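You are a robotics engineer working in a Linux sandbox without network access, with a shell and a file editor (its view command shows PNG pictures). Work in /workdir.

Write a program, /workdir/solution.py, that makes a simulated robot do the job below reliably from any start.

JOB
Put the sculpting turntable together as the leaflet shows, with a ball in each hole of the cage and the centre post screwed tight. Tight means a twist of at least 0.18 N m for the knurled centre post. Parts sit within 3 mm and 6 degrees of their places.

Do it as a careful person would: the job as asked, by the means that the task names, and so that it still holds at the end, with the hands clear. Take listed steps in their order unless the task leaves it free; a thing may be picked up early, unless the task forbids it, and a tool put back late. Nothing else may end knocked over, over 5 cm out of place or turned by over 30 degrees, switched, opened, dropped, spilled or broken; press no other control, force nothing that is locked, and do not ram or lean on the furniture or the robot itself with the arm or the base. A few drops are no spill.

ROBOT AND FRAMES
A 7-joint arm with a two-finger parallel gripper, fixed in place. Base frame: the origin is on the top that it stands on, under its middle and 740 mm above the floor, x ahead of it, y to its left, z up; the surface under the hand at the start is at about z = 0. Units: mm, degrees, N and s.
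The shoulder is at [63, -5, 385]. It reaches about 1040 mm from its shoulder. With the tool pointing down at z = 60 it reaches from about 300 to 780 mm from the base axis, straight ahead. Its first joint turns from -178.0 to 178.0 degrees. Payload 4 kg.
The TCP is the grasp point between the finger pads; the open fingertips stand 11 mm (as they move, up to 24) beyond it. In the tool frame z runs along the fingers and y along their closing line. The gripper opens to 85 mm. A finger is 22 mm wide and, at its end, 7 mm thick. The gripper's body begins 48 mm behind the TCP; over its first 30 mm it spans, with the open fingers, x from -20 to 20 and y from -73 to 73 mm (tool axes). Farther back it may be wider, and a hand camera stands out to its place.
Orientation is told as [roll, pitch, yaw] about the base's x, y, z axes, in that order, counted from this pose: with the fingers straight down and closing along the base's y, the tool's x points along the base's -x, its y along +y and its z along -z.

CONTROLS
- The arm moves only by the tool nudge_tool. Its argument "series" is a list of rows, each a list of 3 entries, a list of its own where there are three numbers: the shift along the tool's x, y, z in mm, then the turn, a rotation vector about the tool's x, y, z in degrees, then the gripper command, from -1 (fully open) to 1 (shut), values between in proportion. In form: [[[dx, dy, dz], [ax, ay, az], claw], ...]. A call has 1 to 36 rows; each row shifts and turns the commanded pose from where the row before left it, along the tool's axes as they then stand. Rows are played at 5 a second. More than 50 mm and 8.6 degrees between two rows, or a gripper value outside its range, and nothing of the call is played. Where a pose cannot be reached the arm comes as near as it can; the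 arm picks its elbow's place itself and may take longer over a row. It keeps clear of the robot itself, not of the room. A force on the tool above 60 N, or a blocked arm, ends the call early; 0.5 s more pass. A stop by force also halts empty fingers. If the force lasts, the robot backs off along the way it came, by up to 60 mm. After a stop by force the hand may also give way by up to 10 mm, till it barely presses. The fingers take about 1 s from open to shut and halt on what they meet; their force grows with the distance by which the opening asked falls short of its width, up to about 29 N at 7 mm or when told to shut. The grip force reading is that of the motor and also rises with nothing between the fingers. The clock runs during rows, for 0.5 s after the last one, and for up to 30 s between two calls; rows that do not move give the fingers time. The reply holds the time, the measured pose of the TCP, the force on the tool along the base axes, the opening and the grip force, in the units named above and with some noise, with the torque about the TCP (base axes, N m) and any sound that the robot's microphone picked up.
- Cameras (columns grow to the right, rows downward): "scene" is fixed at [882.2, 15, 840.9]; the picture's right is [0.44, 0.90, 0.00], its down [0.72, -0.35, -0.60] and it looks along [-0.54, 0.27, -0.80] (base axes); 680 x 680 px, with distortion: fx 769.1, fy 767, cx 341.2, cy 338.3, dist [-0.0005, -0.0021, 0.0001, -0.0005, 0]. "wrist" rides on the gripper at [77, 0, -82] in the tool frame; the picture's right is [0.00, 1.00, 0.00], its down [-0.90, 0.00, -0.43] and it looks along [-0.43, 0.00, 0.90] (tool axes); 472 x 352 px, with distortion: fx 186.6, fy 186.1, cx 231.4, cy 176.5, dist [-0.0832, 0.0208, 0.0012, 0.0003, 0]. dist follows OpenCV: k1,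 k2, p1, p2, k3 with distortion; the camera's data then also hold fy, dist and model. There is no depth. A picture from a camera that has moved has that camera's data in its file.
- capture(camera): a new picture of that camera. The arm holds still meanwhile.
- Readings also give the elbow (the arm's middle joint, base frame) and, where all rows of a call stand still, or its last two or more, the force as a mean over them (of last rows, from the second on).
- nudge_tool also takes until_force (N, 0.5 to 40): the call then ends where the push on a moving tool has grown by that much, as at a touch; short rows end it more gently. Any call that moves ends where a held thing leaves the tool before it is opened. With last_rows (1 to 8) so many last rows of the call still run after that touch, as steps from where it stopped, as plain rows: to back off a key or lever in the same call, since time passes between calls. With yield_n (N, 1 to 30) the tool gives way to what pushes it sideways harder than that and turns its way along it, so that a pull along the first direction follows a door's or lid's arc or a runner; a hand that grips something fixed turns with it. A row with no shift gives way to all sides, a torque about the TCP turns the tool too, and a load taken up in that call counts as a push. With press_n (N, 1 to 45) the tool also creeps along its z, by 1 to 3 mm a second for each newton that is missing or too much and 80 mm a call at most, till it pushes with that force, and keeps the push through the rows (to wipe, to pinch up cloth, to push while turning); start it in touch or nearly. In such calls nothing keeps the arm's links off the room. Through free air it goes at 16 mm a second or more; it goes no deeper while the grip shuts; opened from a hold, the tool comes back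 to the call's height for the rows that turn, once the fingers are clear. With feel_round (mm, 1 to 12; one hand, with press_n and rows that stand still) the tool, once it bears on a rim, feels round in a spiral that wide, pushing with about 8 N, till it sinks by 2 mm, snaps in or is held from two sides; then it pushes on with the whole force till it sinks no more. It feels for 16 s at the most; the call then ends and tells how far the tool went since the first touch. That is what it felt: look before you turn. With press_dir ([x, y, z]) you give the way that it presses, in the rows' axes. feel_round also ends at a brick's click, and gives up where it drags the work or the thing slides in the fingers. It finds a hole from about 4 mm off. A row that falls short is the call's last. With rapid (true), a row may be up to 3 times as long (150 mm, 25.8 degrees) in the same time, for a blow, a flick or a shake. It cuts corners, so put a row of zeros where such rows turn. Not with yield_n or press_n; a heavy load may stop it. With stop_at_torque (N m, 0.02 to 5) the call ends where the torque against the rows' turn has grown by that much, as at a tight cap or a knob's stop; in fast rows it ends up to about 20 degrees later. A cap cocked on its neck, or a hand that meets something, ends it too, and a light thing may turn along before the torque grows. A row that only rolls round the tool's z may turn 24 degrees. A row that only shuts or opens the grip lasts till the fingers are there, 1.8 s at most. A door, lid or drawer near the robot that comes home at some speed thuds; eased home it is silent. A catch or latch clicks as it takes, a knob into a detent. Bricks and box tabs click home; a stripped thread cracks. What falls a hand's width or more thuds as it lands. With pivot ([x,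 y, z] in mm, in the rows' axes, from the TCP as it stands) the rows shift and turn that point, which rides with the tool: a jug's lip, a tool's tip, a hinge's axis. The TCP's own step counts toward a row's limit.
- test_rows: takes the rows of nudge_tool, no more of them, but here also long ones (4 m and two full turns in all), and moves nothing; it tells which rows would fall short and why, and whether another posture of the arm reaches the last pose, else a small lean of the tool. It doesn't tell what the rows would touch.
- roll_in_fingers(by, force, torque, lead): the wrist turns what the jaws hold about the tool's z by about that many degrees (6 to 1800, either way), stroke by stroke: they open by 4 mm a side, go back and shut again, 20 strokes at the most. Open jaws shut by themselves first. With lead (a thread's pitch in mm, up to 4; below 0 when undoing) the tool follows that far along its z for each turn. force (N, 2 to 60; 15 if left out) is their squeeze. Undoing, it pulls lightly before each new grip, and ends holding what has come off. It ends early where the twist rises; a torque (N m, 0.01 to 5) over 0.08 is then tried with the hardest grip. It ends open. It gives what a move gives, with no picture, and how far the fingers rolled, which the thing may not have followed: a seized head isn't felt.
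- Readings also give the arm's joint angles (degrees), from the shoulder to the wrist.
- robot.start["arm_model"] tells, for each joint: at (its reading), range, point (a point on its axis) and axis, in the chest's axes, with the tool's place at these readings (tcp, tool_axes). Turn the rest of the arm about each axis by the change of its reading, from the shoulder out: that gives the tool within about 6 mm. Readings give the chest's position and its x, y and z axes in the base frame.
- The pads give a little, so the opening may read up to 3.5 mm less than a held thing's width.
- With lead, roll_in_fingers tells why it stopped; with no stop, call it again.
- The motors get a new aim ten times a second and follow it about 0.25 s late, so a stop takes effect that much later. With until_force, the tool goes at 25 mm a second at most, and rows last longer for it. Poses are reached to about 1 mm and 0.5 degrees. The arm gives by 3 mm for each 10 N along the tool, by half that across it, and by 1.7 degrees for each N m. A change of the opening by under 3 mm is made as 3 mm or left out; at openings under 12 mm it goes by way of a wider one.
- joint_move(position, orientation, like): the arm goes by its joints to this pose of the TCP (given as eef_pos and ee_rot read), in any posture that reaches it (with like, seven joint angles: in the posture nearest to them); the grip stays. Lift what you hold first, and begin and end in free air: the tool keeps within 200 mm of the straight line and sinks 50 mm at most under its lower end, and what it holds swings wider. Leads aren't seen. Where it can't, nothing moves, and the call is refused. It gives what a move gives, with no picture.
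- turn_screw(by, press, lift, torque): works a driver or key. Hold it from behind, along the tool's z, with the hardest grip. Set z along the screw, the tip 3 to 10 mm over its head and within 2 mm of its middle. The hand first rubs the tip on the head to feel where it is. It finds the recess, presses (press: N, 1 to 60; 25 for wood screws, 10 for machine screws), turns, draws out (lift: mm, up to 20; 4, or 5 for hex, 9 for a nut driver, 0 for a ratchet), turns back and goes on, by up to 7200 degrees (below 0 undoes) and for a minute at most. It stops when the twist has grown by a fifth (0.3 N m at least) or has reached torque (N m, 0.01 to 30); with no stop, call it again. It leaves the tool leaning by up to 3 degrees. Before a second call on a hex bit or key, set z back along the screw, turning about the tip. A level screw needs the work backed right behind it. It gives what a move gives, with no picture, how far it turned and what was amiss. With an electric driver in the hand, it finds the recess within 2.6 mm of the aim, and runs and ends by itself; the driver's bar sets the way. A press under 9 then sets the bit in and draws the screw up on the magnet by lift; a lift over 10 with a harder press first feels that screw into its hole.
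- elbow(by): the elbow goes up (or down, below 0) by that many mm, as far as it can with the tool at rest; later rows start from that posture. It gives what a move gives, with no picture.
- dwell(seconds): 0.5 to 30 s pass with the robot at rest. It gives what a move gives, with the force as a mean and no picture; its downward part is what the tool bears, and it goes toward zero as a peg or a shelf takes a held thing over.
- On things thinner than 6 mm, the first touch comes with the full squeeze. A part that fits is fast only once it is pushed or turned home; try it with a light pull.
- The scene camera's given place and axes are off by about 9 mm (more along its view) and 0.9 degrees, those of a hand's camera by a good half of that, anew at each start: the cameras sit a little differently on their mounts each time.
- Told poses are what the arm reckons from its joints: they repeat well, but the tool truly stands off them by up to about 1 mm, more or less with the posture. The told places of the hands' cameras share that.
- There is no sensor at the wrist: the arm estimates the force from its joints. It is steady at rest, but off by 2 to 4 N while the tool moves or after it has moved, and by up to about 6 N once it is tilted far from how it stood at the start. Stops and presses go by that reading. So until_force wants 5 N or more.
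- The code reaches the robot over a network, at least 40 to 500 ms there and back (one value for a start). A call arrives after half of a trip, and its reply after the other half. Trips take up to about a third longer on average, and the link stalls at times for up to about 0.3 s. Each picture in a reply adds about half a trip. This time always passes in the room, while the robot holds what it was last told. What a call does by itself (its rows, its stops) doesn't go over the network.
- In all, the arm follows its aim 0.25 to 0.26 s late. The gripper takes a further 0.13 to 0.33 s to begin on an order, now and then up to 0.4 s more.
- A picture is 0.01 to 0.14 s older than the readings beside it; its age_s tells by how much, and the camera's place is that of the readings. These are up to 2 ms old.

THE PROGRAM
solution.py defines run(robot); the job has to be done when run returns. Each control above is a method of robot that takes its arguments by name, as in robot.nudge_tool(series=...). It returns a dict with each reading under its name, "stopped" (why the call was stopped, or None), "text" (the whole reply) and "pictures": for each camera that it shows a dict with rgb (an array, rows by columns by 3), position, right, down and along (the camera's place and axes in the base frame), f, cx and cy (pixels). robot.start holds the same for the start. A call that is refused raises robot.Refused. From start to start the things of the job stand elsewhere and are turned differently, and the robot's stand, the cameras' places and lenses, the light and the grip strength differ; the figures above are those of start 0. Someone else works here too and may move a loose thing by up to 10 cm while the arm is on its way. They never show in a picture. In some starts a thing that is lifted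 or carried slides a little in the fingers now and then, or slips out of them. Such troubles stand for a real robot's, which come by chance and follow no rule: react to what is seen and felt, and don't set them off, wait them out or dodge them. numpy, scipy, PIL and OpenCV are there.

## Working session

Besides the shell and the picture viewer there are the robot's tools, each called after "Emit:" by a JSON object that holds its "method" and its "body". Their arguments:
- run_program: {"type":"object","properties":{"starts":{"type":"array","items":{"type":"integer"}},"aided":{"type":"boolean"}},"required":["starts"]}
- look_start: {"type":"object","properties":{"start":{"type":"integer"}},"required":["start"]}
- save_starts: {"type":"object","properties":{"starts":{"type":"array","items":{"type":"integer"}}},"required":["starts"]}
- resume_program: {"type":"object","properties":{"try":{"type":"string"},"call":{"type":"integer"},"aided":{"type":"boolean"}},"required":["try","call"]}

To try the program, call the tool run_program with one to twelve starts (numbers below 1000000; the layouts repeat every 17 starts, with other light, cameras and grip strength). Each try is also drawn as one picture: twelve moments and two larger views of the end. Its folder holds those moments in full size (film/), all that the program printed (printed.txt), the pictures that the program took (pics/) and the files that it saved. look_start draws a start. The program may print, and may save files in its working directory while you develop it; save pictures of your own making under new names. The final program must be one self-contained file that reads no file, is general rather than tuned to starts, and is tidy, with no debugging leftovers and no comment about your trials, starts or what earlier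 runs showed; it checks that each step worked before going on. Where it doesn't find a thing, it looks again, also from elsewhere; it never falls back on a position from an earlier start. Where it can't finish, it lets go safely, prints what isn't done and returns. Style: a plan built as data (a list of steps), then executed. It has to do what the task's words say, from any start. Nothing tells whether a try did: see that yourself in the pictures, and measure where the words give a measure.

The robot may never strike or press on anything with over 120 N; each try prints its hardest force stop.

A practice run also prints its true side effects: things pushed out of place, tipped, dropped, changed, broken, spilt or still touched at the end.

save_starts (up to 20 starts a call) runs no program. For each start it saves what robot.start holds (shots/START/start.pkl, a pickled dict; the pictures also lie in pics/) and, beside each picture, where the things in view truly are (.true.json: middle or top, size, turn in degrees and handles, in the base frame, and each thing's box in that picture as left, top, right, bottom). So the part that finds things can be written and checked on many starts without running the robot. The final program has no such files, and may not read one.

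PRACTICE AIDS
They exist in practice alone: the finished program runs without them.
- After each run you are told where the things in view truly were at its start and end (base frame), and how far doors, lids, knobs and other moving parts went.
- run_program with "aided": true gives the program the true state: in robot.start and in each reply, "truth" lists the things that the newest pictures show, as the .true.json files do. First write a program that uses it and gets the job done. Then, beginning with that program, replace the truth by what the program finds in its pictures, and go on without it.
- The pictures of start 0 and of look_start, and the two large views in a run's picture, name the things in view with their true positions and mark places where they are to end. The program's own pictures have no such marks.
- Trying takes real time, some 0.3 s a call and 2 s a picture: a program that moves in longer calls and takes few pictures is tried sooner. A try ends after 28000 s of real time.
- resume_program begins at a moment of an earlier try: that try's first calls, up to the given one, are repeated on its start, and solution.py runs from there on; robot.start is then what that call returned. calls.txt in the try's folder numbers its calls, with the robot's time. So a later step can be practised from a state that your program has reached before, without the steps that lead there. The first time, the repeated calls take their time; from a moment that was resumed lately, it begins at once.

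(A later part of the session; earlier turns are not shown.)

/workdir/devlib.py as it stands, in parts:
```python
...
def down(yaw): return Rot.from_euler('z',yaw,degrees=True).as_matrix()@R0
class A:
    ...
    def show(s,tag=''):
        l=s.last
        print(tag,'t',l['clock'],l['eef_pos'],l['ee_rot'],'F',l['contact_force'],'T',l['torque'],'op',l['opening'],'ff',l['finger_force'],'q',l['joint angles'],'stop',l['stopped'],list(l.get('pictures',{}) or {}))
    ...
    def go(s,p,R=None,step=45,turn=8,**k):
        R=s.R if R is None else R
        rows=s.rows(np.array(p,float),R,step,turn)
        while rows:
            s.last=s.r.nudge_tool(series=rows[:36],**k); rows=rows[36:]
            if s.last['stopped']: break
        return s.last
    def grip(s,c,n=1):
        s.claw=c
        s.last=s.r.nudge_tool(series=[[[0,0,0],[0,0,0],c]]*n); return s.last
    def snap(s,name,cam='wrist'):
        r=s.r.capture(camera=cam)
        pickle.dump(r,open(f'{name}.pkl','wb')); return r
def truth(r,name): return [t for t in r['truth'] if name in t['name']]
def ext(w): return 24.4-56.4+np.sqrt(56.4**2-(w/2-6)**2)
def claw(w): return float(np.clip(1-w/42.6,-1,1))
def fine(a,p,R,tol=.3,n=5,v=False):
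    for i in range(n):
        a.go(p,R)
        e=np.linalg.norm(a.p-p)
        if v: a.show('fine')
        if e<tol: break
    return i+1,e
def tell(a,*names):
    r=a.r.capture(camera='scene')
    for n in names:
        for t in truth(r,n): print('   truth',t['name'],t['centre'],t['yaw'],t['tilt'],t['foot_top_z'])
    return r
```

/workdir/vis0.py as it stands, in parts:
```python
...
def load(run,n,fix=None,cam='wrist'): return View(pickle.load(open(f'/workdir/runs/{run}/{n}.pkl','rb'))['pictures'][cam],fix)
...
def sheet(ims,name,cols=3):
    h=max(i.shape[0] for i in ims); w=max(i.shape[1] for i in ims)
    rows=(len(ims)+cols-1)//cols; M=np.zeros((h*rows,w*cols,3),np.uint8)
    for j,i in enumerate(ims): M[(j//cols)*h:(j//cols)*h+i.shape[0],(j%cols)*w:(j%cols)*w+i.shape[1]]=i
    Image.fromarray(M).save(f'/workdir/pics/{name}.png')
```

Emit:
{"method": "run_program", "body": {"starts": [0], "aided": true}}

```text
start 0: the program ran to its end; ended at 182 s after 147 calls; force stops 0; side effects: none; picture: runs/003_start0/film.png
truly, at the start (base frame, mm): white ball cage middle [195.0, 273.0, 20.0], turned 0.0 degrees; steel ball middle [515.0, 218.0, 31.0], turned 0.0 degrees; steel ball middle [560.0, 218.0, 31.0], turned 0.0 degrees; steel ball middle [605.0, 218.0, 31.0], turned 0.0 degrees; steel ball middle [515.0, 268.0, 31.0], turned 0.0 degrees; steel ball middle [560.0, 268.0, 31.0], turned 0.0 degrees; steel ball middle [605.0, 268.0, 31.0], turned 0.0 degrees; aluminium turntable plate middle [569.0, 381.0, 22.0], turned -15.0 degrees; bronze bush middle [298.0, 437.0, 23.0], turned -4.0 degrees; knurled centre post middle [113.0, 447.0, 23.0], turned -20.0 degrees; blue turntable foot middle [380.0, 318.0, 48.0], turned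 0.0 degrees; turntable parts board middle [380.0, 318.0, 12.0], turned 0.0 degrees; turntable leaflet middle [380.0, 585.0, 133.0], turned 0.0 degrees
truly, at the end (base frame, mm): white ball cage middle [381.0, 318.0, 42.0], turned -1.0 degrees; steel ball middle [426.0, 318.0, 44.0], turned 89.0 degrees; steel ball middle [403.0, 358.0, 44.0], turned -31.0 degrees; steel ball middle [357.0, 358.0, 44.0], turned 29.0 degrees; steel ball middle [334.0, 319.0, 44.0], turned 89.0 degrees; steel ball middle [356.0, 278.0, 44.0], turned -31.0 degrees; steel ball middle [402.0, 277.0, 44.0], turned 29.0 degrees; aluminium turntable plate middle [569.0, 381.0, 22.0], turned -15.0 degrees; bronze bush middle [298.0, 437.0, 23.0], turned -4.0 degrees; knurled centre post middle [115.0, 451.0, 23.0], turned 42.0 degrees; blue turntable foot middle [380.0, 318.0, 48.0], turned 0.0 degrees; turntable parts board middle [380.0, 318.0, 12.0], turned 0.0 degrees; turntable leaflet middle [380.0, 585.0, 133.0], turned 0.0 degrees; yellow t-shirt middle [875.0, 316.0, 35.0], its own corners (two of the hem, then the upper outer ends) [[871.0, 236.0, 2.0], [852.0, 312.0, 1.0], [973.0, 333.0, 1.0], [802.0, 256.0, 3.0]], the middle of its top edge [928.0, 408.0, 2.0], 17% lying open
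0.26, 0.17] op 18.8 ff 29.0 q [32.4, 52.5, -12.8, 98.8, 19.7, 30.7, 121.5] stop None []
ball t 76.8 [559.8, 218.0, 51.8] [0.2, 0.0, -89.9] F [0.2, -0.2, 1.2] T [-0.02, 0.0, 0.16] op 18.8 ff 29.0 q [26.8, 57.3, 5.7, 85.7, -7.8, 37.2, 72.6] stop None []
ball down t 84.5 [404.0, 357.6, 64.3] [0.0, 0.0, -121.1] F [-1.2, -0.9, 4.9] T [-0.21, 0.18, 0.13] op 18.8 ff 28.8 q [54.1, 52.6, 12.9, 96.8, -19.3, 32.7, 29.2] stop None []
ball t 96.1 [605.4, 218.0, 51.7] [0.0, 0.4, -89.9] F [0.7, -0.7, 1.0] T [0.06, 0.22, -0.05] op 18.8 ff 28.9 q [24.2, 61.1, 5.3, 75.1, -7.2, 44.0, 73.6] stop None []
ball down t 106.4 [357.8, 358.5, 64.2] [0.0, 0.0, -61.1] F [0.5, -2.3, 5.2] T [0.28, 0.09, 0.05] op 18.8 ff 29.4 q [50.7, 50.2, 0.9, 102.8, -1.6, 26.9, 70.2] stop None []
ball t 116.4 [515.1, 268.0, 51.2] [0.3, -0.2, -90.0] F [0.5, -1.2, 0.7] T [0.12, 0.08, 0.07] op 18.8 ff 28.2 q [34.0, 56.1, 5.9, 89.5, -8.0, 34.7, 65.9] stop None []
ball down t 129.0 [334.0, 318.9, 64.2] [0.0, 0.0, -1.2] F [1.2, -0.4, 2.6] T [-0.12, 0.28, 0.22] op 18.8 ff 28.5 q [42.1, 48.4, -10.2, 111.7, 21.1, 21.7, 110.2] stop stopped in row 8: the force on the tool changed by as much as was asked; the commanded pose now lies on the row's line, as far along as the tool got []
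ball t 142.7 [559.8, 268.1, 51.5] [-0.1, 0.4, -89.9] F [1.6, -1.9, 0.4] T [0.31, 0.12, 0.06] op 18.8 ff 28.9 q [30.9, 59.3, 5.5, 80.2, -7.8, 40.8, 67.9] stop None []
ball down t 154.0 [356.3, 278.7, 64.1] [-0.2, 0.3, -121.3] F [-0.7, -1.3, 6.0] T [0.03, 0.04, 0.01] op 18.8 ff 28.4 q [48.8, 47.0, 8.5, 115.1, -20.3, 19.2, 34.9] stop None []
ball t 165.8 [604.4, 268.1, 51.6] [0.1, 0.0, -90.1] F [1.2, -1.4, 0.5] T [0.13, 0.02, 0.01] op 18.8 ff 29.0 q [28.2, 63.2, 4.4, 69.7, -5.3, 47.3, 67.2] stop None []
ball down t 175.8 [402.0, 277.9, 64.3] [-0.1, -0.1, -61.1] F [0.0, -1.5, 4.4] T [0.24, 0.05, 0.06] op 18.8 ff 28.8 q [37.7, 48.8, -1.9, 107.8, 3.8, 23.6, 76.4] stop None []
   truth white ball cage [381.0, 318.0, 42.0] -1.0 0 [34.0, 50.0]
   truth steel ball [426.0, 318.0, 44.0] 89.0 2 [34.0, 53.0]
   truth steel ball [403.0, 358.0, 44.0] -31.0 3 [34.0, 53.0]
   truth steel ball [357.0, 358.0, 44.0] 29.0 5 [33.0, 54.0]
   truth steel ball [334.0, 319.0, 44.0] 89.0 1 [34.0, 53.0]
   truth steel ball [356.0, 278.0, 44.0] -31.0 5 [33.0, 54.0]
   truth steel ball [402.0, 277.0, 44.0] 29.0 7 [33.0, 54.0]
   truth blue turntable foot [380.0, 318.0, 48.0] 0.0 0 [12.0, 84.0]
   truth knurled centre post [115.0, 451.0, 23.0] 42.0 100 [-4.0, 49.0]
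```

```bash
cd /workdir; head -32 runs/003_start0/printed.txt | sed -e 's/ q \[[^]]*\]//' | cut -c1-170; python3 -c "
from vis0 import *
ims=[load('003_start0',n).rgb for n in ['cage_in','cage_over','cage_over2','cage_done','ball_over','balls_done']]
sheet([cv2.resize(i[40:300,60:400],None,fx=1.6,fy=1.6,interpolation=cv2.INTER_CUBIC) for i in ims],'a')
"
```

```text
a t 2.0 [194.9, 272.7, 130.3] [0.2, -0.1, -30.1] F [1.1, 0.1, 0.5] T [0.02, 0.18, 0.05] op 85.2 ff 0.0 stop None []
dwell t 3.2 [195.2, 272.8, 130.8] [0.2, 0.0, -29.9] F [1.5, 0.1, 0.1] T [0.04, 0.23, 0.07] op 85.2 ff 0.0 stop None []
dwell t 4.5 [195.2, 272.7, 130.8] [0.2, 0.0, -29.9] F [1.5, -0.1, 0.3] T [0.07, 0.23, 0.06] op 85.2 ff 0.0 stop None []
dwell t 5.7 [195.2, 272.7, 130.8] [0.2, 0.0, -30.0] F [1.4, 0.1, 0.2] T [0.04, 0.22, 0.06] op 85.2 ff 0.0 stop None []
zero t 6.6 [195.2, 272.7, 130.8] [0.2, 0.0, -29.9] F [1.5, 0.0, 0.2] T [0.05, 0.23, 0.06] op 85.2 ff 0.0 stop None []
zero t 7.5 [195.2, 272.8, 130.8] [0.2, 0.0, -29.9] F [1.4, -0.1, 0.2] T [0.06, 0.22, 0.07] op 85.2 ff 0.0 stop None []
zero t 8.4 [195.2, 272.8, 130.8] [0.2, 0.0, -29.9] F [1.4, 0.0, 0.2] T [0.06, 0.22, 0.08] op 85.2 ff 0.2 stop None []
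.2 t 9.3 [195.2, 272.7, 130.8] [0.2, 0.0, -29.9] F [1.6, 0.0, 0.2] T [0.05, 0.25, 0.07] op 85.2 ff 0.1 stop None []
.2 t 10.4 [195.2, 272.7, 130.8] [0.2, 0.0, -29.9] F [1.5, 0.0, 0.2] T [0.04, 0.22, 0.07] op 85.2 ff 0.1 stop None []
.2 t 11.3 [194.2, 273.4, 130.8] [0.2, 0.0, -30.0] F [1.4, -0.1, 0.3] T [0.05, 0.18, 0.06] op 85.2 ff 0.0 stop None []
.2 t 12.3 [194.2, 273.4, 130.8] [0.2, 0.0, -30.0] F [1.9, 0.0, 0.3] T [0.03, 0.24, 0.06] op 85.2 ff 0.0 stop None []
1y t 13.2 [194.5, 274.2, 130.8] [0.2, 0.0, -30.0] F [1.5, -0.8, 0.1] T [0.15, 0.18, 0.0] op 85.2 ff 0.0 stop None []
1y t 14.1 [195.1, 275.0, 130.7] [0.2, 0.0, -30.0] F [1.6, -0.6, 0.0] T [0.05, 0.23, -0.01] op 85.2 ff 0.0 stop None []
1y t 15.0 [195.5, 275.9, 130.7] [0.2, 0.0, -30.0] F [1.5, -0.5, 0.0] T [0.01, 0.19, -0.06] op 85.2 ff 0.1 stop None []
1y t 16.0 [195.7, 277.0, 130.5] [0.2, 0.0, -30.0] F [1.5, -0.5, 0.0] T [0.0, 0.15, -0.03] op 85.2 ff 0.0 stop None []
5z+wait t 17.5 [195.8, 277.1, 125.3] [0.2, 0.0, -30.0] F [1.4, -0.5, 0.7] T [-0.03, 0.26, 0.07] op 85.2 ff 0.0 stop None []
5z+wait t 19.0 [195.8, 276.6, 120.4] [0.2, 0.0, -30.0] F [0.6, 0.5, 0.7] T [-0.22, 0.06, 0.16] op 85.2 ff 0.0 stop None []
5z+wait t 20.5 [196.2, 276.9, 115.0] [0.2, 0.0, -30.0] F [0.7, 0.2, 0.8] T [-0.21, 0.16, 0.19] op 85.2 ff 0.1 stop None []
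fine t 23.1 [194.9, 272.7, 44.0] [-0.3, 0.0, -30.0] F [0.5, -1.2, 1.1] T [0.21, 0.11, 0.03] op 54.4 ff 0.2 stop None []
fine t 24.0 [194.9, 272.8, 43.3] [-0.2, 0.0, -30.0] F [0.9, -1.2, 0.9] T [0.3, 0.15, 0.0] op 54.4 ff 0.2 stop None []
(2, np.float64(0.23393445172614943))
cage gripped t 26.0 [195.1, 273.1, 43.5] [0.2, 0.0, -30.0] F [1.0, -1.4, 1.6] T [0.21, 0.03, 0.0] op 42.4 ff 28.4 stop None []
lifted t 27.8 [194.9, 272.7, 134.5] [-0.1, 0.0, -29.9] F [0.7, -0.5, -0.5] T [-0.06, 0.1, 0.09] op 42.4 ff 28.8 stop None []
(5, np.float64(0.8306623862917979))
(5, np.float64(0.994987437106612))
cage down t 42.5 [380.0, 318.3, 65.5] [0.1, -0.1, -30.0] F [-0.1, -0.4, 1.5] T [0.07, -0.01, 0.02] op 42.4 ff 28.2 stop stopped in row 16: the force on the tool changed b
open t 44.0 [379.7, 317.2, 65.5] [0.0, 0.4, -30.0] F [0.3, -0.3, 1.0] T [0.07, 0.13, -0.02] op 53.6 ff 0.0 stop None []
   truth white ball cage [380.0, 317.0, 42.0] -1.0 0 [34.0, 50.0]
   truth blue turntable foot [380.0, 318.0, 48.0] 0.0 0 [12.0, 84.0]
ball t 54.7 [515.0, 217.8, 51.1] [-0.2, 0.3, -89.8] F [1.1, -1.8, 1.2] T [0.16, 0.23, 0.06] op 18.8 ff 29.5 stop None []
ball down t 66.1 [426.2, 317.3, 64.4] [0.4, 0.0, -1.1] F [0.2, -1.7, 4.9] T [0.04, 0.26, 0.17] op 18.8 ff 29.0 stop None []
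ball t 76.8 [559.8, 218.0, 51.8] [0.2, 0.0, -89.9] F [0.2, -0.2, 1.2] T [-0.02, 0.0, 0.16] op 18.8 ff 29.0 stop None []
```

View /workdir/pics/a.png

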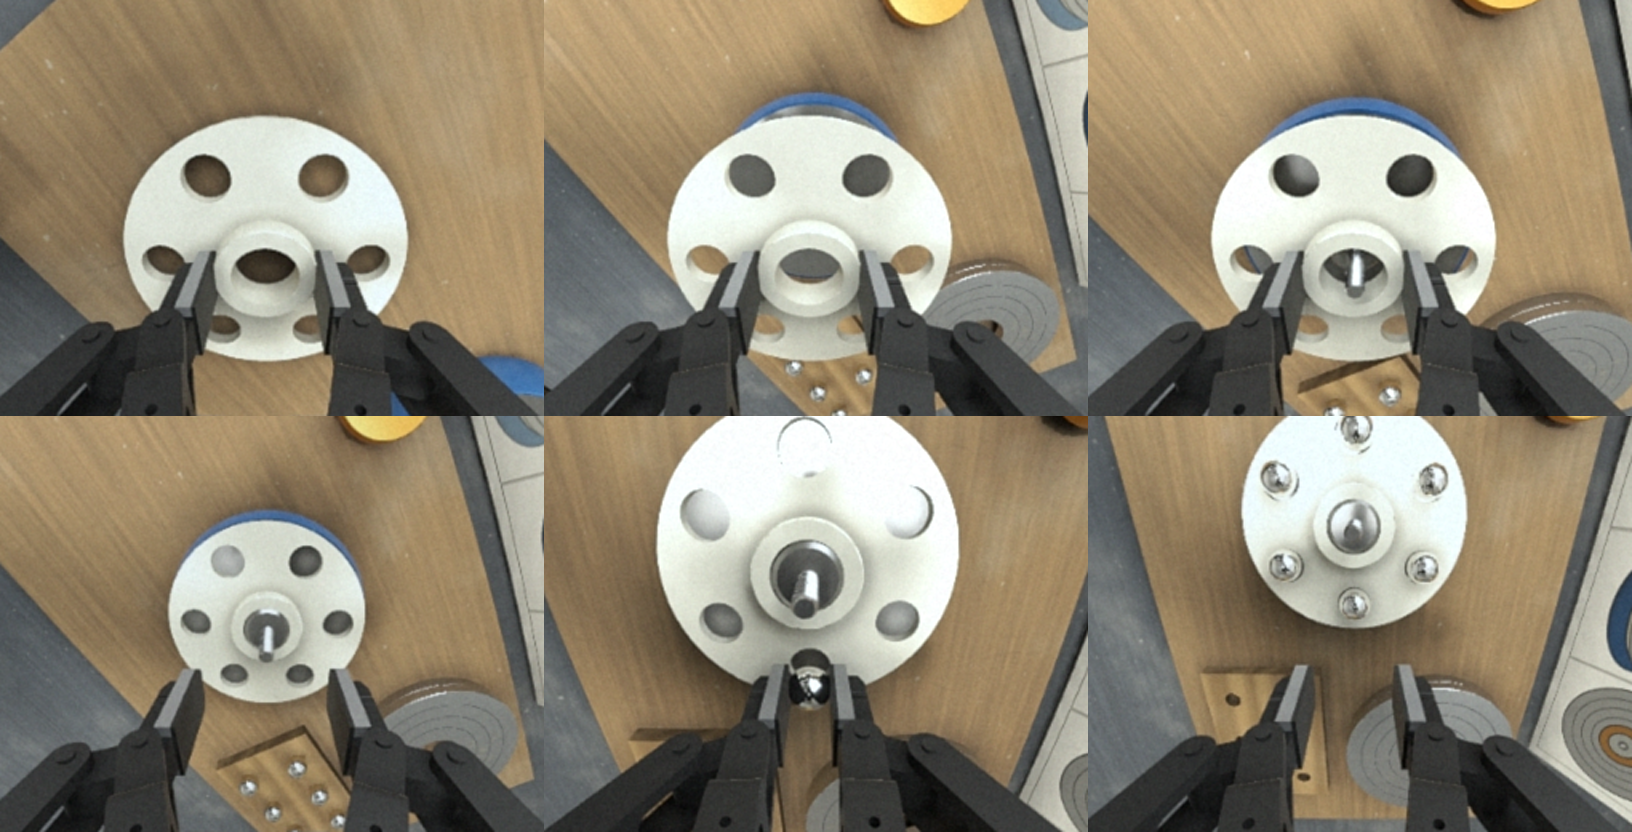

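```bash
cd /workdir
tail -3 runs/003_start0/calls.txt; cat > solution.py <<'E'
import sys,os
sys.path.insert(0,'/workdir')
from devlib import *
def run(robot):
    a=A(robot); a.last=robot.dwell(seconds=.5); a.claw=claw(34)
    R=down(-20)
    c=np.array([569.,381.])
    a.go([*c,130],R); a.grip(claw(10)); a.show('pre')
    fine(a,np.array([*c,60]),R,.6)
    a.go([*c,21+24.3],R,step=2,until_force=6); a.show('in'); a.snap('p_in')
    a.grip(claw(20)); a.show('spread20')
    a.grip(claw(26)); a.show('spread26')
    a.grip(claw(34),3); a.show('spread34'); a.snap('p_spread')
    a.go([*c,60],R,step=5); a.last=robot.dwell(seconds=1); a.show('lift'); a.snap('p_lift'); tell(a,'plate')
    a.go([*c,130],R,step=15); a.show('lift'); tell(a,'plate')
    a.go([380,318,130],R,step=25); a.show('over'); a.snap('p_over'); tell(a,'plate')
    fine(a,np.array([380,318,90]),R,.6)
    a.go([380,318,70],R,step=2,until_force=8); a.show('down');  a.snap('p_down'); tell(a,'plate')
    a.grip(claw(14),2); a.show('rel')
    a.go([380,318,130],R,step=10); a.show('up'); a.snap('p_done'); tell(a,'plate','cage')
E
```

```text
145 181.4 s nudge_tool
146 181.6 s capture
147 181.9 s capture
```

Emit:
{"method": "resume_program", "body": {"try": "003_start0", "call": 147, "aided": true}}

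```text
start 0: the program ran to its end; ended at 216 s after 32 calls; force stops 0; side effects: none; picture: runs/004_start0/film.png
truly, at the start (base frame, mm): white ball cage middle [195.0, 273.0, 20.0], turned 0.0 degrees; steel ball middle [515.0, 218.0, 31.0], turned 0.0 degrees; steel ball middle [560.0, 218.0, 31.0], turned 0.0 degrees; steel ball middle [605.0, 218.0, 31.0], turned 0.0 degrees; steel ball middle [515.0, 268.0, 31.0], turned 0.0 degrees; steel ball middle [560.0, 268.0, 31.0], turned 0.0 degrees; steel ball middle [605.0, 268.0, 31.0], turned 0.0 degrees; aluminium turntable plate middle [569.0, 381.0, 22.0], turned -15.0 degrees; bronze bush middle [298.0, 437.0, 23.0], turned -4.0 degrees; knurled centre post middle [113.0, 447.0, 23.0], turned -20.0 degrees; blue turntable foot middle [380.0, 318.0, 48.0], turned 0.0 degrees; turntable parts board middle [380.0, 318.0, 12.0], turned 0.0 degrees; turntable leaflet middle [380.0, 585.0, 133.0], turned 0.0 degrees
truly, at the end (base frame, mm): white ball cage middle [381.0, 318.0, 42.0], turned -1.0 degrees; steel ball middle [426.0, 318.0, 44.0], turned 89.0 degrees; steel ball middle [403.0, 358.0, 44.0], turned -31.0 degrees; steel ball middle [357.0, 358.0, 44.0], turned 29.0 degrees; steel ball middle [334.0, 319.0, 44.0], turned 89.0 degrees; steel ball middle [356.0, 278.0, 44.0], turned -31.0 degrees; steel ball middle [402.0, 277.0, 44.0], turned 29.0 degrees; aluminium turntable plate middle [598.0, 373.0, 22.0], turned -15.0 degrees; bronze bush middle [298.0, 437.0, 23.0], turned -4.0 degrees; blue turntable foot middle [380.0, 318.0, 48.0], turned 0.0 degrees; turntable parts board middle [380.0, 318.0, 12.0], turned 0.0 degrees; turntable leaflet middle [380.0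, 585.0, 133.0], turned 0.0 degrees
-20.0] F [0.3, -0.1, 0.8] T [0.03, 0.03, 0.05] op 10.4 ff 0.1 q [30.3, 61.1, -15.1, 59.7, 14.9, 61.2, 114.9] stop None []
in t 193.2 [568.6, 381.1, 56.3] [0.1, -0.1, -20.0] F [0.4, -1.0, 1.4] T [-0.08, 0.04, 0.08] op 10.4 ff 0.8 q [31.3, 67.0, -12.9, 60.8, 14.9, 53.5, 114.7] stop stopped in row 6: the force on the tool changed by as much as was asked; the commanded pose now lies on the row's line, as far along as the tool got []
spread20 t 194.8 [568.8, 381.1, 56.2] [0.2, 0.3, -20.0] F [0.3, -0.7, 1.6] T [-0.01, -0.05, 0.04] op 20.4 ff 0.1 q [30.9, 67.2, -13.2, 60.4, 14.6, 53.9, 115.1] stop None []
spread26 t 195.9 [568.8, 381.2, 56.1] [-0.3, 0.4, -20.0] F [0.6, -0.7, 1.4] T [0.06, -0.01, 0.11] op 26.4 ff 0.0 q [31.2, 67.5, -13.1, 59.6, 14.6, 54.8, 115.1] stop None []
spread34 t 197.6 [568.8, 381.2, 56.1] [-0.3, 0.4, -20.0] F [0.3, -1.0, 1.4] T [0.12, -0.04, 0.12] op 34.4 ff 0.0 q [31.2, 67.5, -13.1, 59.7, 14.6, 54.8, 115.1] stop None []
lift t 200.6 [568.4, 381.2, 60.0] [0.1, -0.2, -20.0] F [0.3, -0.7, 0.7] T [0.04, 0.01, 0.03] op 34.4 ff 0.1 q [31.2, 66.6, -13.0, 60.9, 14.9, 53.8, 114.7] stop None []
   truth aluminium turntable plate [598.0, 373.0, 22.0] -15.0 0 [12.0, 32.0]
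lift t 202.8 [569.4, 380.3, 130.8] [0.2, -0.2, -20.0] F [1.7, 0.1, 0.3] T [-0.08, 0.38, -0.08] op 34.4 ff 0.0 q [30.6, 60.6, -14.3, 60.3, 14.4, 60.4, 115.1] stop None []
   truth aluminium turntable plate [598.0, 373.0, 22.0] -15.0 0 [12.0, 32.0]
over t 205.5 [379.5, 318.6, 130.6] [0.1, -0.1, -19.9] F [-0.3, -1.7, 0.6] T [0.3, 0.02, 0.12] op 34.4 ff 0.0 q [36.2, 42.1, -12.9, 104.9, 15.5, 34.6, 101.4] stop None []
   truth aluminium turntable plate [598.0, 373.0, 22.0] -15.0 0 [12.0, 32.0]
down t 210.6 [379.4, 318.3, 72.9] [0.1, -0.3, -20.0] F [0.1, -2.0, 6.7] T [0.09, 0.21, 0.01] op 34.8 ff 1.4 q [38.0, 48.9, -10.4, 105.8, 18.1, 26.7, 99.0] stop None []
   truth aluminium turntable plate [598.0, 373.0, 22.0] -15.0 0 [12.0, 32.0]
rel t 213.2 [379.7, 318.2, 75.3] [0.0, -0.2, -19.9] F [-0.3, -1.6, 1.6] T [0.09, 0.1, 0.03] op 13.6 ff 0.0 q [37.8, 48.7, -10.6, 105.6, 18.1, 27.3, 99.1] stop stopped in row 1: the held thing left the tool; the commanded pose is now the measured one []
up t 215.2 [380.6, 318.2, 129.8] [0.1, -0.3, -20.0] F [0.0, -1.2, 0.4] T [0.2, 0.05, -0.07] op 14.0 ff 0.0 q [35.6, 42.3, -13.7, 104.9, 16.8, 34.5, 100.3] stop None []
   truth aluminium turntable plate [598.0, 373.0, 22.0] -15.0 0 [12.0, 32.0]
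   truth white ball cage [381.0, 318.0, 42.0] -1.0 0 [34.0, 50.0]
```

```bash
cd /workdir; cat > solution.py <<'E'
import sys,os
sys.path.insert(0,'/workdir')
from devlib import *
def run(robot):
    a=A(robot); a.last=robot.dwell(seconds=.5); a.claw=claw(34)
    R=down(-20)
    c=np.array([569.,381.])
    a.go([*c,130],R); tell(a,'plate'); a.grip(claw(10)); a.show('pre'); tell(a,'plate')
    fine(a,np.array([*c,70]),R,.6)
    c=np.array(truth(tell(a,'plate'),'plate')[0]['centre'][:2])
    fine(a,np.array([*c,60]),R,.6)
    a.go([*c,21+24.3],R,step=2,until_force=6); a.show('in'); a.snap('p_in')
    a.grip(claw(20)); a.show('spread20')
    a.grip(claw(26)); a.show('spread26')
    a.grip(claw(34),3); a.show('spread34'); a.snap('p_spread')
    a.go([*c,60],R,step=5); a.last=robot.dwell(seconds=1); a.show('lift'); a.snap('p_lift'); tell(a,'plate')
    a.go([*c,130],R,step=15); a.show('lift'); tell(a,'plate')
    a.go([380,318,130],R,step=25); a.show('over'); a.snap('p_over'); tell(a,'plate')
    fine(a,np.array([380,318,90]),R,.6)
    a.go([380,318,70],R,step=2,until_force=8); a.show('down');  a.snap('p_down'); tell(a,'plate')
    a.grip(claw(14),2); a.show('rel')
    a.go([380,318,130],R,step=10); a.show('up'); a.snap('p_done'); tell(a,'plate','cage')
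E
```

```text
(no output)
```

Emit:
{"method": "resume_program", "body": {"try": "003_start0", "call": 147, "aided": true}}

```text
start 0: the program ran to its end; ended at 220 s after 35 calls; force stops 0; side effects: none; picture: runs/005_start0/film.png
truly, at the start (base frame, mm): white ball cage middle [195.0, 273.0, 20.0], turned 0.0 degrees; steel ball middle [515.0, 218.0, 31.0], turned 0.0 degrees; steel ball middle [560.0, 218.0, 31.0], turned 0.0 degrees; steel ball middle [605.0, 218.0, 31.0], turned 0.0 degrees; steel ball middle [515.0, 268.0, 31.0], turned 0.0 degrees; steel ball middle [560.0, 268.0, 31.0], turned 0.0 degrees; steel ball middle [605.0, 268.0, 31.0], turned 0.0 degrees; aluminium turntable plate middle [569.0, 381.0, 22.0], turned -15.0 degrees; bronze bush middle [298.0, 437.0, 23.0], turned -4.0 degrees; knurled centre post middle [113.0, 447.0, 23.0], turned -20.0 degrees; blue turntable foot middle [380.0, 318.0, 48.0], turned 0.0 degrees; turntable parts board middle [380.0, 318.0, 12.0], turned 0.0 degrees; turntable leaflet middle [380.0, 585.0, 133.0], turned 0.0 degrees
truly, at the end (base frame, mm): white ball cage middle [381.0, 318.0, 42.0], turned -1.0 degrees; steel ball middle [426.0, 318.0, 44.0], turned 89.0 degrees; steel ball middle [403.0, 358.0, 44.0], turned -31.0 degrees; steel ball middle [357.0, 358.0, 44.0], turned 29.0 degrees; steel ball middle [334.0, 319.0, 44.0], turned 89.0 degrees; steel ball middle [356.0, 278.0, 44.0], turned -31.0 degrees; steel ball middle [402.0, 277.0, 44.0], turned 29.0 degrees; aluminium turntable plate middle [595.0, 372.0, 22.0], turned -15.0 degrees; bronze bush middle [298.0, 437.0, 23.0], turned -4.0 degrees; blue turntable foot middle [380.0, 318.0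, 48.0], turned 0.0 degrees; turntable parts board middle [380.0, 318.0, 12.0], turned 0.0 degrees; turntable leaflet middle [380.0, 585.0, 133.0], turned 0.0 degrees
0.4, 61.0, -15.0, 59.7, 14.9, 61.0, 114.6] stop None []
   truth aluminium turntable plate [569.0, 381.0, 22.0] -15.0 0 [12.0, 32.0]
   truth aluminium turntable plate [598.0, 373.0, 22.0] -15.0 0 [12.0, 32.0]
in t 193.5 [598.0, 373.1, 45.1] [0.3, -0.3, -19.8] F [1.0, -1.4, 1.0] T [0.22, 0.11, 0.17] op 10.4 ff 0.1 q [29.6, 70.3, -13.1, 54.8, 15.1, 55.9, 117.7] stop None []
spread20 t 195.3 [598.0, 373.1, 45.6] [0.3, -0.3, -19.7] F [1.1, -1.6, 2.2] T [0.28, 0.16, 0.17] op 20.4 ff 0.0 q [29.5, 70.3, -13.1, 54.8, 15.1, 55.9, 117.7] stop None []
spread26 t 196.9 [597.9, 372.9, 44.8] [0.2, -0.3, -19.7] F [1.3, -1.8, 1.9] T [0.28, 0.21, 0.14] op 30.8 ff 0.0 q [29.5, 70.4, -13.2, 54.8, 15.1, 55.9, 117.8] stop None []
spread34 t 199.7 [599.3, 375.1, 49.3] [0.3, -0.3, -19.6] F [1.1, -0.2, 5.1] T [0.18, 0.28, 0.01] op 32.8 ff 0.1 q [29.6, 70.2, -13.3, 54.1, 15.1, 56.6, 117.9] stop None []
lift t 203.2 [596.2, 371.2, 56.1] [0.1, 0.2, -20.0] F [0.8, -0.1, 1.0] T [-0.09, 0.1, 0.07] op 34.0 ff 0.1 q [29.2, 69.3, -13.5, 55.0, 14.8, 57.2, 117.8] stop None []
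   truth aluminium turntable plate [595.0, 372.0, 22.0] -15.0 0 [12.0, 32.0]
lift t 205.7 [598.1, 373.5, 130.2] [-0.3, 0.2, -20.0] F [0.5, -2.4, 0.6] T [0.32, 0.0, 0.13] op 33.6 ff 0.1 q [29.2, 63.8, -14.6, 52.8, 14.4, 65.1, 118.0] stop None []
   truth aluminium turntable plate [595.0, 372.0, 22.0] -15.0 0 [12.0, 32.0]
over t 208.8 [380.0, 318.7, 129.4] [0.0, -0.3, -20.0] F [0.2, -0.8, 0.8] T [0.27, 0.04, 0.12] op 34.0 ff 0.2 q [36.2, 42.3, -12.9, 104.9, 15.9, 34.5, 100.9] stop None []
   truth aluminium turntable plate [595.0, 372.0, 22.0] -15.0 0 [12.0, 32.0]
down t 215.4 [380.0, 318.2, 73.1] [0.0, -0.1, -20.0] F [-0.7, -0.8, 2.3] T [0.2, -0.03, 0.05] op 34.0 ff 0.2 q [37.6, 49.0, -10.8, 105.5, 18.3, 27.2, 98.8] stop stopped in row 11: the force on the tool changed by as much as was asked; the commanded pose now lies on the row's line, as far along as the tool got []
   truth aluminium turntable plate [595.0, 372.0, 22.0] -15.0 0 [12.0, 32.0]
rel t 217.7 [380.6, 318.4, 75.3] [0.0, -0.1, -20.1] F [-0.5, -1.5, 6.0] T [0.2, -0.01, 0.05] op 14.0 ff 0.9 q [37.5, 48.8, -10.9, 105.5, 18.3, 27.4, 98.9] stop None []
up t 219.7 [379.2, 318.0, 127.9] [-0.3, -0.2, -20.1] F [0.1, -1.1, 0.4] T [0.08, -0.03, -0.04] op 14.0 ff 0.1 q [35.7, 42.7, -13.9, 104.7, 17.0, 34.9, 99.8] stop None []
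   truth aluminium turntable plate [595.0, 372.0, 22.0] -15.0 0 [12.0, 32.0]
   truth white ball cage [381.0, 318.0, 42.0] -1.0 0 [34.0, 50.0]
```

```bash
cd /workdir; python3 -c "
from vis0 import *
ims=[load('005_start0',n).rgb for n in ['p_in','p_spread','p_lift']]
sheet([cv2.resize(i[100:352,60:400],None,fx=1.6,fy=1.6,interpolation=cv2.INTER_CUBIC) for i in ims],'a')
"
```

```text
(no output)
```

View /workdir/pics/a.png

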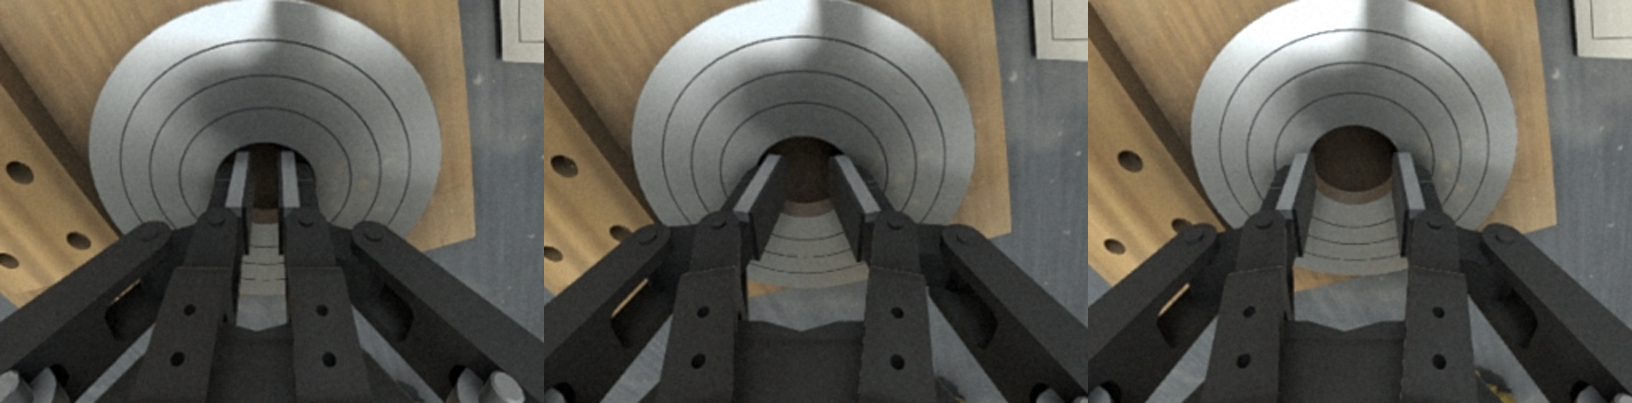

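```bash
cd /workdir
cat > solution.py <<'E'
import sys,os
sys.path.insert(0,'/workdir')
from devlib import *
def run(robot):
    a=A(robot); a.last=robot.dwell(seconds=.5); a.claw=claw(62)
    R=down(-20); off=-R[:2,1]*44.3
    c=np.array([569.,381.])+off
    a.go([*c,130],R); 
    for z in (110,100,90,80,70):
        a.go([*c,z],R); print(z); tell(a,'plate')
    c=np.array(truth(tell(a,'plate'),'plate')[0]['centre'][:2])+off
    fine(a,np.array([*c,60]),R,.6)
    a.go([*c,21+ext(55)],R,step=2,until_force=6); a.show('in'); a.snap('p_in')
    a.grip(1); a.show('grip'); a.snap('p_spread')
    a.go([*c,60],R,step=5); a.last=robot.dwell(seconds=1); a.show('lift'); a.snap('p_lift'); tell(a,'plate')
    a.go([*c,130],R,step=15); a.show('lift'); tell(a,'plate')
    c=np.array([380,318])+off
    a.go([*c,130],R,step=25); a.show('over'); a.snap('p_over'); tell(a,'plate')
    fine(a,np.array([*c,90]),R,.6); a.show('90'); a.snap('p_90')
    a.go([*c,66],R,step=2,until_force=8); a.show('down');  a.snap('p_down'); tell(a,'plate')
    a.grip(claw(60),2); a.show('rel'); a.snap('p_rel'); tell(a,'plate')
    a.go([*c,130],R,step=10); a.show('up'); a.snap('p_done'); tell(a,'plate','cage')
    a.claw=claw(64)
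    c=np.array([298.,437]); R=down(-90)
    a.go([*c,130],R); a.go([*c,70],R)
    c=np.array(truth(tell(a,'bush'),'bush')[0]['centre'][:2])
    fine(a,np.array([*c,60]),R,.6)
    a.go([*c,27+ext(52)],R,step=2,until_force=6); a.show('in'); a.snap('b_in')
    a.grip(1); a.show('grip'); 
    a.go([*c,135],R,step=25); a.show('lift'); a.snap('b_lift'); tell(a,'bush')
    c=np.array([380,318]); R=down(-20)
    a.go([*c,135],R); fine(a,np.array([*c,125]),R,.5); a.show('over'); a.snap('b_over'); tell(a,'bush')
    a.go([*c,80],R,step=2,until_force=8); a.show('down');  a.snap('b_down'); tell(a,'bush','plate')
E
```

```text
(no output)
```

Emit:
{"method": "resume_program", "body": {"try": "003_start0", "call": 147, "aided": true}}

```text
start 0: the program ran to its end; ended at 250 s after 64 calls; force stops 0; side effects: tt bush is still touched; picture: runs/006_start0/film.png
truly, at the start (base frame, mm): white ball cage middle [195.0, 273.0, 20.0], turned 0.0 degrees; steel ball middle [515.0, 218.0, 31.0], turned 0.0 degrees; steel ball middle [560.0, 218.0, 31.0], turned 0.0 degrees; steel ball middle [605.0, 218.0, 31.0], turned 0.0 degrees; steel ball middle [515.0, 268.0, 31.0], turned 0.0 degrees; steel ball middle [560.0, 268.0, 31.0], turned 0.0 degrees; steel ball middle [605.0, 268.0, 31.0], turned 0.0 degrees; aluminium turntable plate middle [569.0, 381.0, 22.0], turned -15.0 degrees; bronze bush middle [298.0, 437.0, 23.0], turned -4.0 degrees; knurled centre post middle [113.0, 447.0, 23.0], turned -20.0 degrees; blue turntable foot middle [380.0, 318.0, 48.0], turned 0.0 degrees; turntable parts board middle [380.0, 318.0, 12.0], turned 0.0 degrees; turntable leaflet middle [380.0, 585.0, 133.0], turned 0.0 degrees
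truly, at the end (base frame, mm): aluminium turntable plate middle [381.0, 317.0, 53.0], turned -14.0 degrees; bronze bush middle [381.0, 318.0, 62.0], turned 66.0 degrees; blue turntable foot middle [380.0, 318.0, 48.0], turned 0.0 degrees; turntable parts board middle [380.0, 318.0, 12.0], turned 0.0 degrees; turntable leaflet middle [380.0, 585.0, 133.0], turned 0.0 degrees
uminium turntable plate [380.0, 319.0, 110.0] -15.0 0 [100.0, 121.0]
90 t 214.4 [365.1, 276.0, 89.9] [0.1, 0.1, -20.2] F [-0.1, -1.2, -2.8] T [0.03, 0.2, 0.08] op 53.6 ff 28.3 q [35.1, 44.3, -9.7, 113.4, 17.0, 23.6, 102.1] stop None []
down t 218.0 [364.7, 276.2, 71.9] [0.2, 0.0, -19.7] F [-0.4, -1.3, -0.2] T [0.07, -0.04, 0.1] op 53.6 ff 28.6 q [35.8, 46.6, -8.8, 113.7, 18.0, 20.8, 101.5] stop stopped in row 12: the force on the tool changed by as much as was asked; the commanded pose now lies on the row's line, as far along as the tool got []
   truth aluminium turntable plate [379.0, 319.0, 53.0] -15.0 0 [43.0, 64.0]
rel t 220.1 [363.8, 273.5, 70.9] [-0.1, 0.1, -19.8] F [-1.3, -4.6, 0.6] T [0.08, -0.12, 0.06] op 59.6 ff 0.1 q [35.7, 46.7, -8.7, 113.9, 18.1, 20.8, 101.5] stop None []
   truth aluminium turntable plate [379.0, 318.0, 53.0] -15.0 0 [43.0, 63.0]
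up t 222.7 [365.5, 278.7, 131.3] [0.2, 0.0, -19.7] F [1.7, -0.9, 0.2] T [0.08, 0.25, 0.1] op 60.4 ff 0.0 q [33.1, 39.2, -13.0, 112.4, 16.4, 29.9, 102.8] stop None []
   truth aluminium turntable plate [379.0, 318.0, 53.0] -15.0 0 [43.0, 63.0]
   truth white ball cage [381.0, 318.0, 42.0] -1.0 0 [34.0, 50.0]
   truth bronze bush [298.0, 437.0, 23.0] -4.0 0 [12.0, 35.0]
in t 234.1 [297.4, 437.9, 48.1] [-0.2, 0.1, -89.7] F [-0.7, -0.3, 1.4] T [-0.06, -0.06, 0.17] op 64.4 ff 0.1 q [64.5, 54.3, 5.2, 96.0, -8.9, 30.2, 36.5] stop None []
grip t 237.2 [297.5, 437.3, 48.4] [-0.2, 0.1, -89.7] F [-0.8, -0.9, 3.0] T [0.0, -0.01, 0.14] op 51.6 ff 29.0 q [64.5, 54.2, 5.2, 96.1, -8.8, 30.1, 36.5] stop None []
lift t 238.8 [297.0, 436.7, 134.3] [0.3, 0.1, -90.1] F [-0.3, -0.4, -2.7] T [0.08, 0.11, 0.01] op 51.6 ff 28.5 q [66.6, 44.4, 8.0, 96.1, -8.4, 39.9, 35.5] stop None []
   truth bronze bush [297.0, 436.0, 109.0] -4.0 0 [97.0, 120.0]
over t 244.0 [379.9, 318.1, 124.9] [-0.1, -0.3, -20.2] F [0.6, -0.8, -1.7] T [0.04, 0.1, 0.09] op 51.6 ff 28.4 q [37.0, 42.7, -11.9, 105.1, 15.2, 33.7, 101.3] stop None []
   truth bronze bush [381.0, 318.0, 100.0] 66.0 0 [88.0, 111.0]
down t 249.8 [380.2, 317.7, 87.2] [0.0, 0.2, -20.2] F [0.1, -1.2, -1.7] T [0.14, 0.07, 0.09] op 51.6 ff 28.8 q [37.2, 47.3, -11.0, 105.4, 16.6, 29.0, 100.4] stop stopped in row 22: the force on the tool changed by as much as was asked; the commanded pose now lies on the row's line, as far along as the tool got []
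   truth bronze bush [381.0, 318.0, 62.0] 66.0 0 [51.0, 74.0]
   truth aluminium turntable plate [381.0, 317.0, 53.0] -14.0 0 [43.0, 63.0]
```

```bash
cd /workdir; cat > pr.sh <<'E'
#!/bin/bash
d=$(ls -d runs/* | tail -1); [ -n "$1" ] && d=$(ls -d runs/$1* | tail -1)
sed -e 's/ q \[[^]]*\]//' -e 's/the force on the tool changed.*/TOUCH/' -e 's/ \[\]$//' $d/printed.txt | cut -c1-${2:-170}
E
chmod +x pr.sh; ./pr.sh; python3 -c "
from vis0 import *
ims=[load('006_start0',n).rgb for n in ['p_lift','p_90','p_rel','p_done','b_over','b_down']]
sheet([cv2.resize(i[40:300,60:440],None,fx=1.5,fy=1.5,interpolation=cv2.INTER_CUBIC) for i in ims],'a')
"
```

```text
110
   truth aluminium turntable plate [569.0, 381.0, 22.0] -15.0 0 [12.0, 32.0]
100
   truth aluminium turntable plate [598.0, 373.0, 22.0] -15.0 0 [12.0, 32.0]
90
   truth aluminium turntable plate [598.0, 373.0, 22.0] -15.0 0 [12.0, 32.0]
80
   truth aluminium turntable plate [598.0, 373.0, 22.0] -15.0 0 [12.0, 32.0]
70
   truth aluminium turntable plate [598.0, 373.0, 22.0] -15.0 0 [12.0, 32.0]
   truth aluminium turntable plate [598.0, 373.0, 22.0] -15.0 0 [12.0, 32.0]
in t 198.0 [582.5, 331.3, 40.5] [-0.3, 0.0, -20.2] F [1.5, -1.4, 2.1] T [0.24, 0.25, 0.15] op 62.4 ff 0.1 stop None
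grip t 201.1 [582.2, 331.7, 41.2] [-0.1, -0.1, -20.1] F [0.8, -0.7, 2.8] T [0.14, 0.01, 0.06] op 53.6 ff 28.7 stop None
lift t 205.4 [583.8, 331.3, 59.7] [-0.2, -0.2, -20.1] F [0.9, -1.1, -4.9] T [-0.14, 0.33, -0.03] op 53.6 ff 28.5 stop None
   truth aluminium turntable plate [599.0, 374.0, 40.0] -15.0 0 [30.0, 51.0]
lift t 207.9 [582.5, 330.6, 130.4] [0.1, 0.2, -20.1] F [0.9, -0.4, -5.1] T [-0.13, 0.38, 0.08] op 53.6 ff 28.2 stop None
   truth aluminium turntable plate [597.0, 373.0, 111.0] -15.0 0 [101.0, 122.0]
over t 210.9 [364.6, 276.0, 129.3] [0.1, 0.2, -20.1] F [0.2, -1.4, -3.6] T [0.02, 0.09, -0.05] op 53.6 ff 28.1 stop None
   truth aluminium turntable plate [380.0, 319.0, 110.0] -15.0 0 [100.0, 121.0]
90 t 214.4 [365.1, 276.0, 89.9] [0.1, 0.1, -20.2] F [-0.1, -1.2, -2.8] T [0.03, 0.2, 0.08] op 53.6 ff 28.3 stop None
down t 218.0 [364.7, 276.2, 71.9] [0.2, 0.0, -19.7] F [-0.4, -1.3, -0.2] T [0.07, -0.04, 0.1] op 53.6 ff 28.6 stop stopped in row 12: TOUCH
   truth aluminium turntable plate [379.0, 319.0, 53.0] -15.0 0 [43.0, 64.0]
rel t 220.1 [363.8, 273.5, 70.9] [-0.1, 0.1, -19.8] F [-1.3, -4.6, 0.6] T [0.08, -0.12, 0.06] op 59.6 ff 0.1 stop None
   truth aluminium turntable plate [379.0, 318.0, 53.0] -15.0 0 [43.0, 63.0]
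up t 222.7 [365.5, 278.7, 131.3] [0.2, 0.0, -19.7] F [1.7, -0.9, 0.2] T [0.08, 0.25, 0.1] op 60.4 ff 0.0 stop None
   truth aluminium turntable plate [379.0, 318.0, 53.0] -15.0 0 [43.0, 63.0]
   truth white ball cage [381.0, 318.0, 42.0] -1.0 0 [34.0, 50.0]
   truth bronze bush [298.0, 437.0, 23.0] -4.0 0 [12.0, 35.0]
in t 234.1 [297.4, 437.9, 48.1] [-0.2, 0.1, -89.7] F [-0.7, -0.3, 1.4] T [-0.06, -0.06, 0.17] op 64.4 ff 0.1 stop None
grip t 237.2 [297.5, 437.3, 48.4] [-0.2, 0.1, -89.7] F [-0.8, -0.9, 3.0] T [0.0, -0.01, 0.14] op 51.6 ff 29.0 stop None
lift t 238.8 [297.0, 436.7, 134.3] [0.3, 0.1, -90.1] F [-0.3, -0.4, -2.7] T [0.08, 0.11, 0.01] op 51.6 ff 28.5 stop None
   truth bronze bush [297.0, 436.0, 109.0] -4.0 0 [97.0, 120.0]
over t 244.0 [379.9, 318.1, 124.9] [-0.1, -0.3, -20.2] F [0.6, -0.8, -1.7] T [0.04, 0.1, 0.09] op 51.6 ff 28.4 stop None
   truth bronze bush [381.0, 318.0, 100.0] 66.0 0 [88.0, 111.0]
down t 249.8 [380.2, 317.7, 87.2] [0.0, 0.2, -20.2] F [0.1, -1.2, -1.7] T [0.14, 0.07, 0.09] op 51.6 ff 28.8 stop stopped in row 22: TOUCH
   truth bronze bush [381.0, 318.0, 62.0] 66.0 0 [51.0, 74.0]
   truth aluminium turntable plate [381.0, 317.0, 53.0] -14.0 0 [43.0, 63.0]
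```

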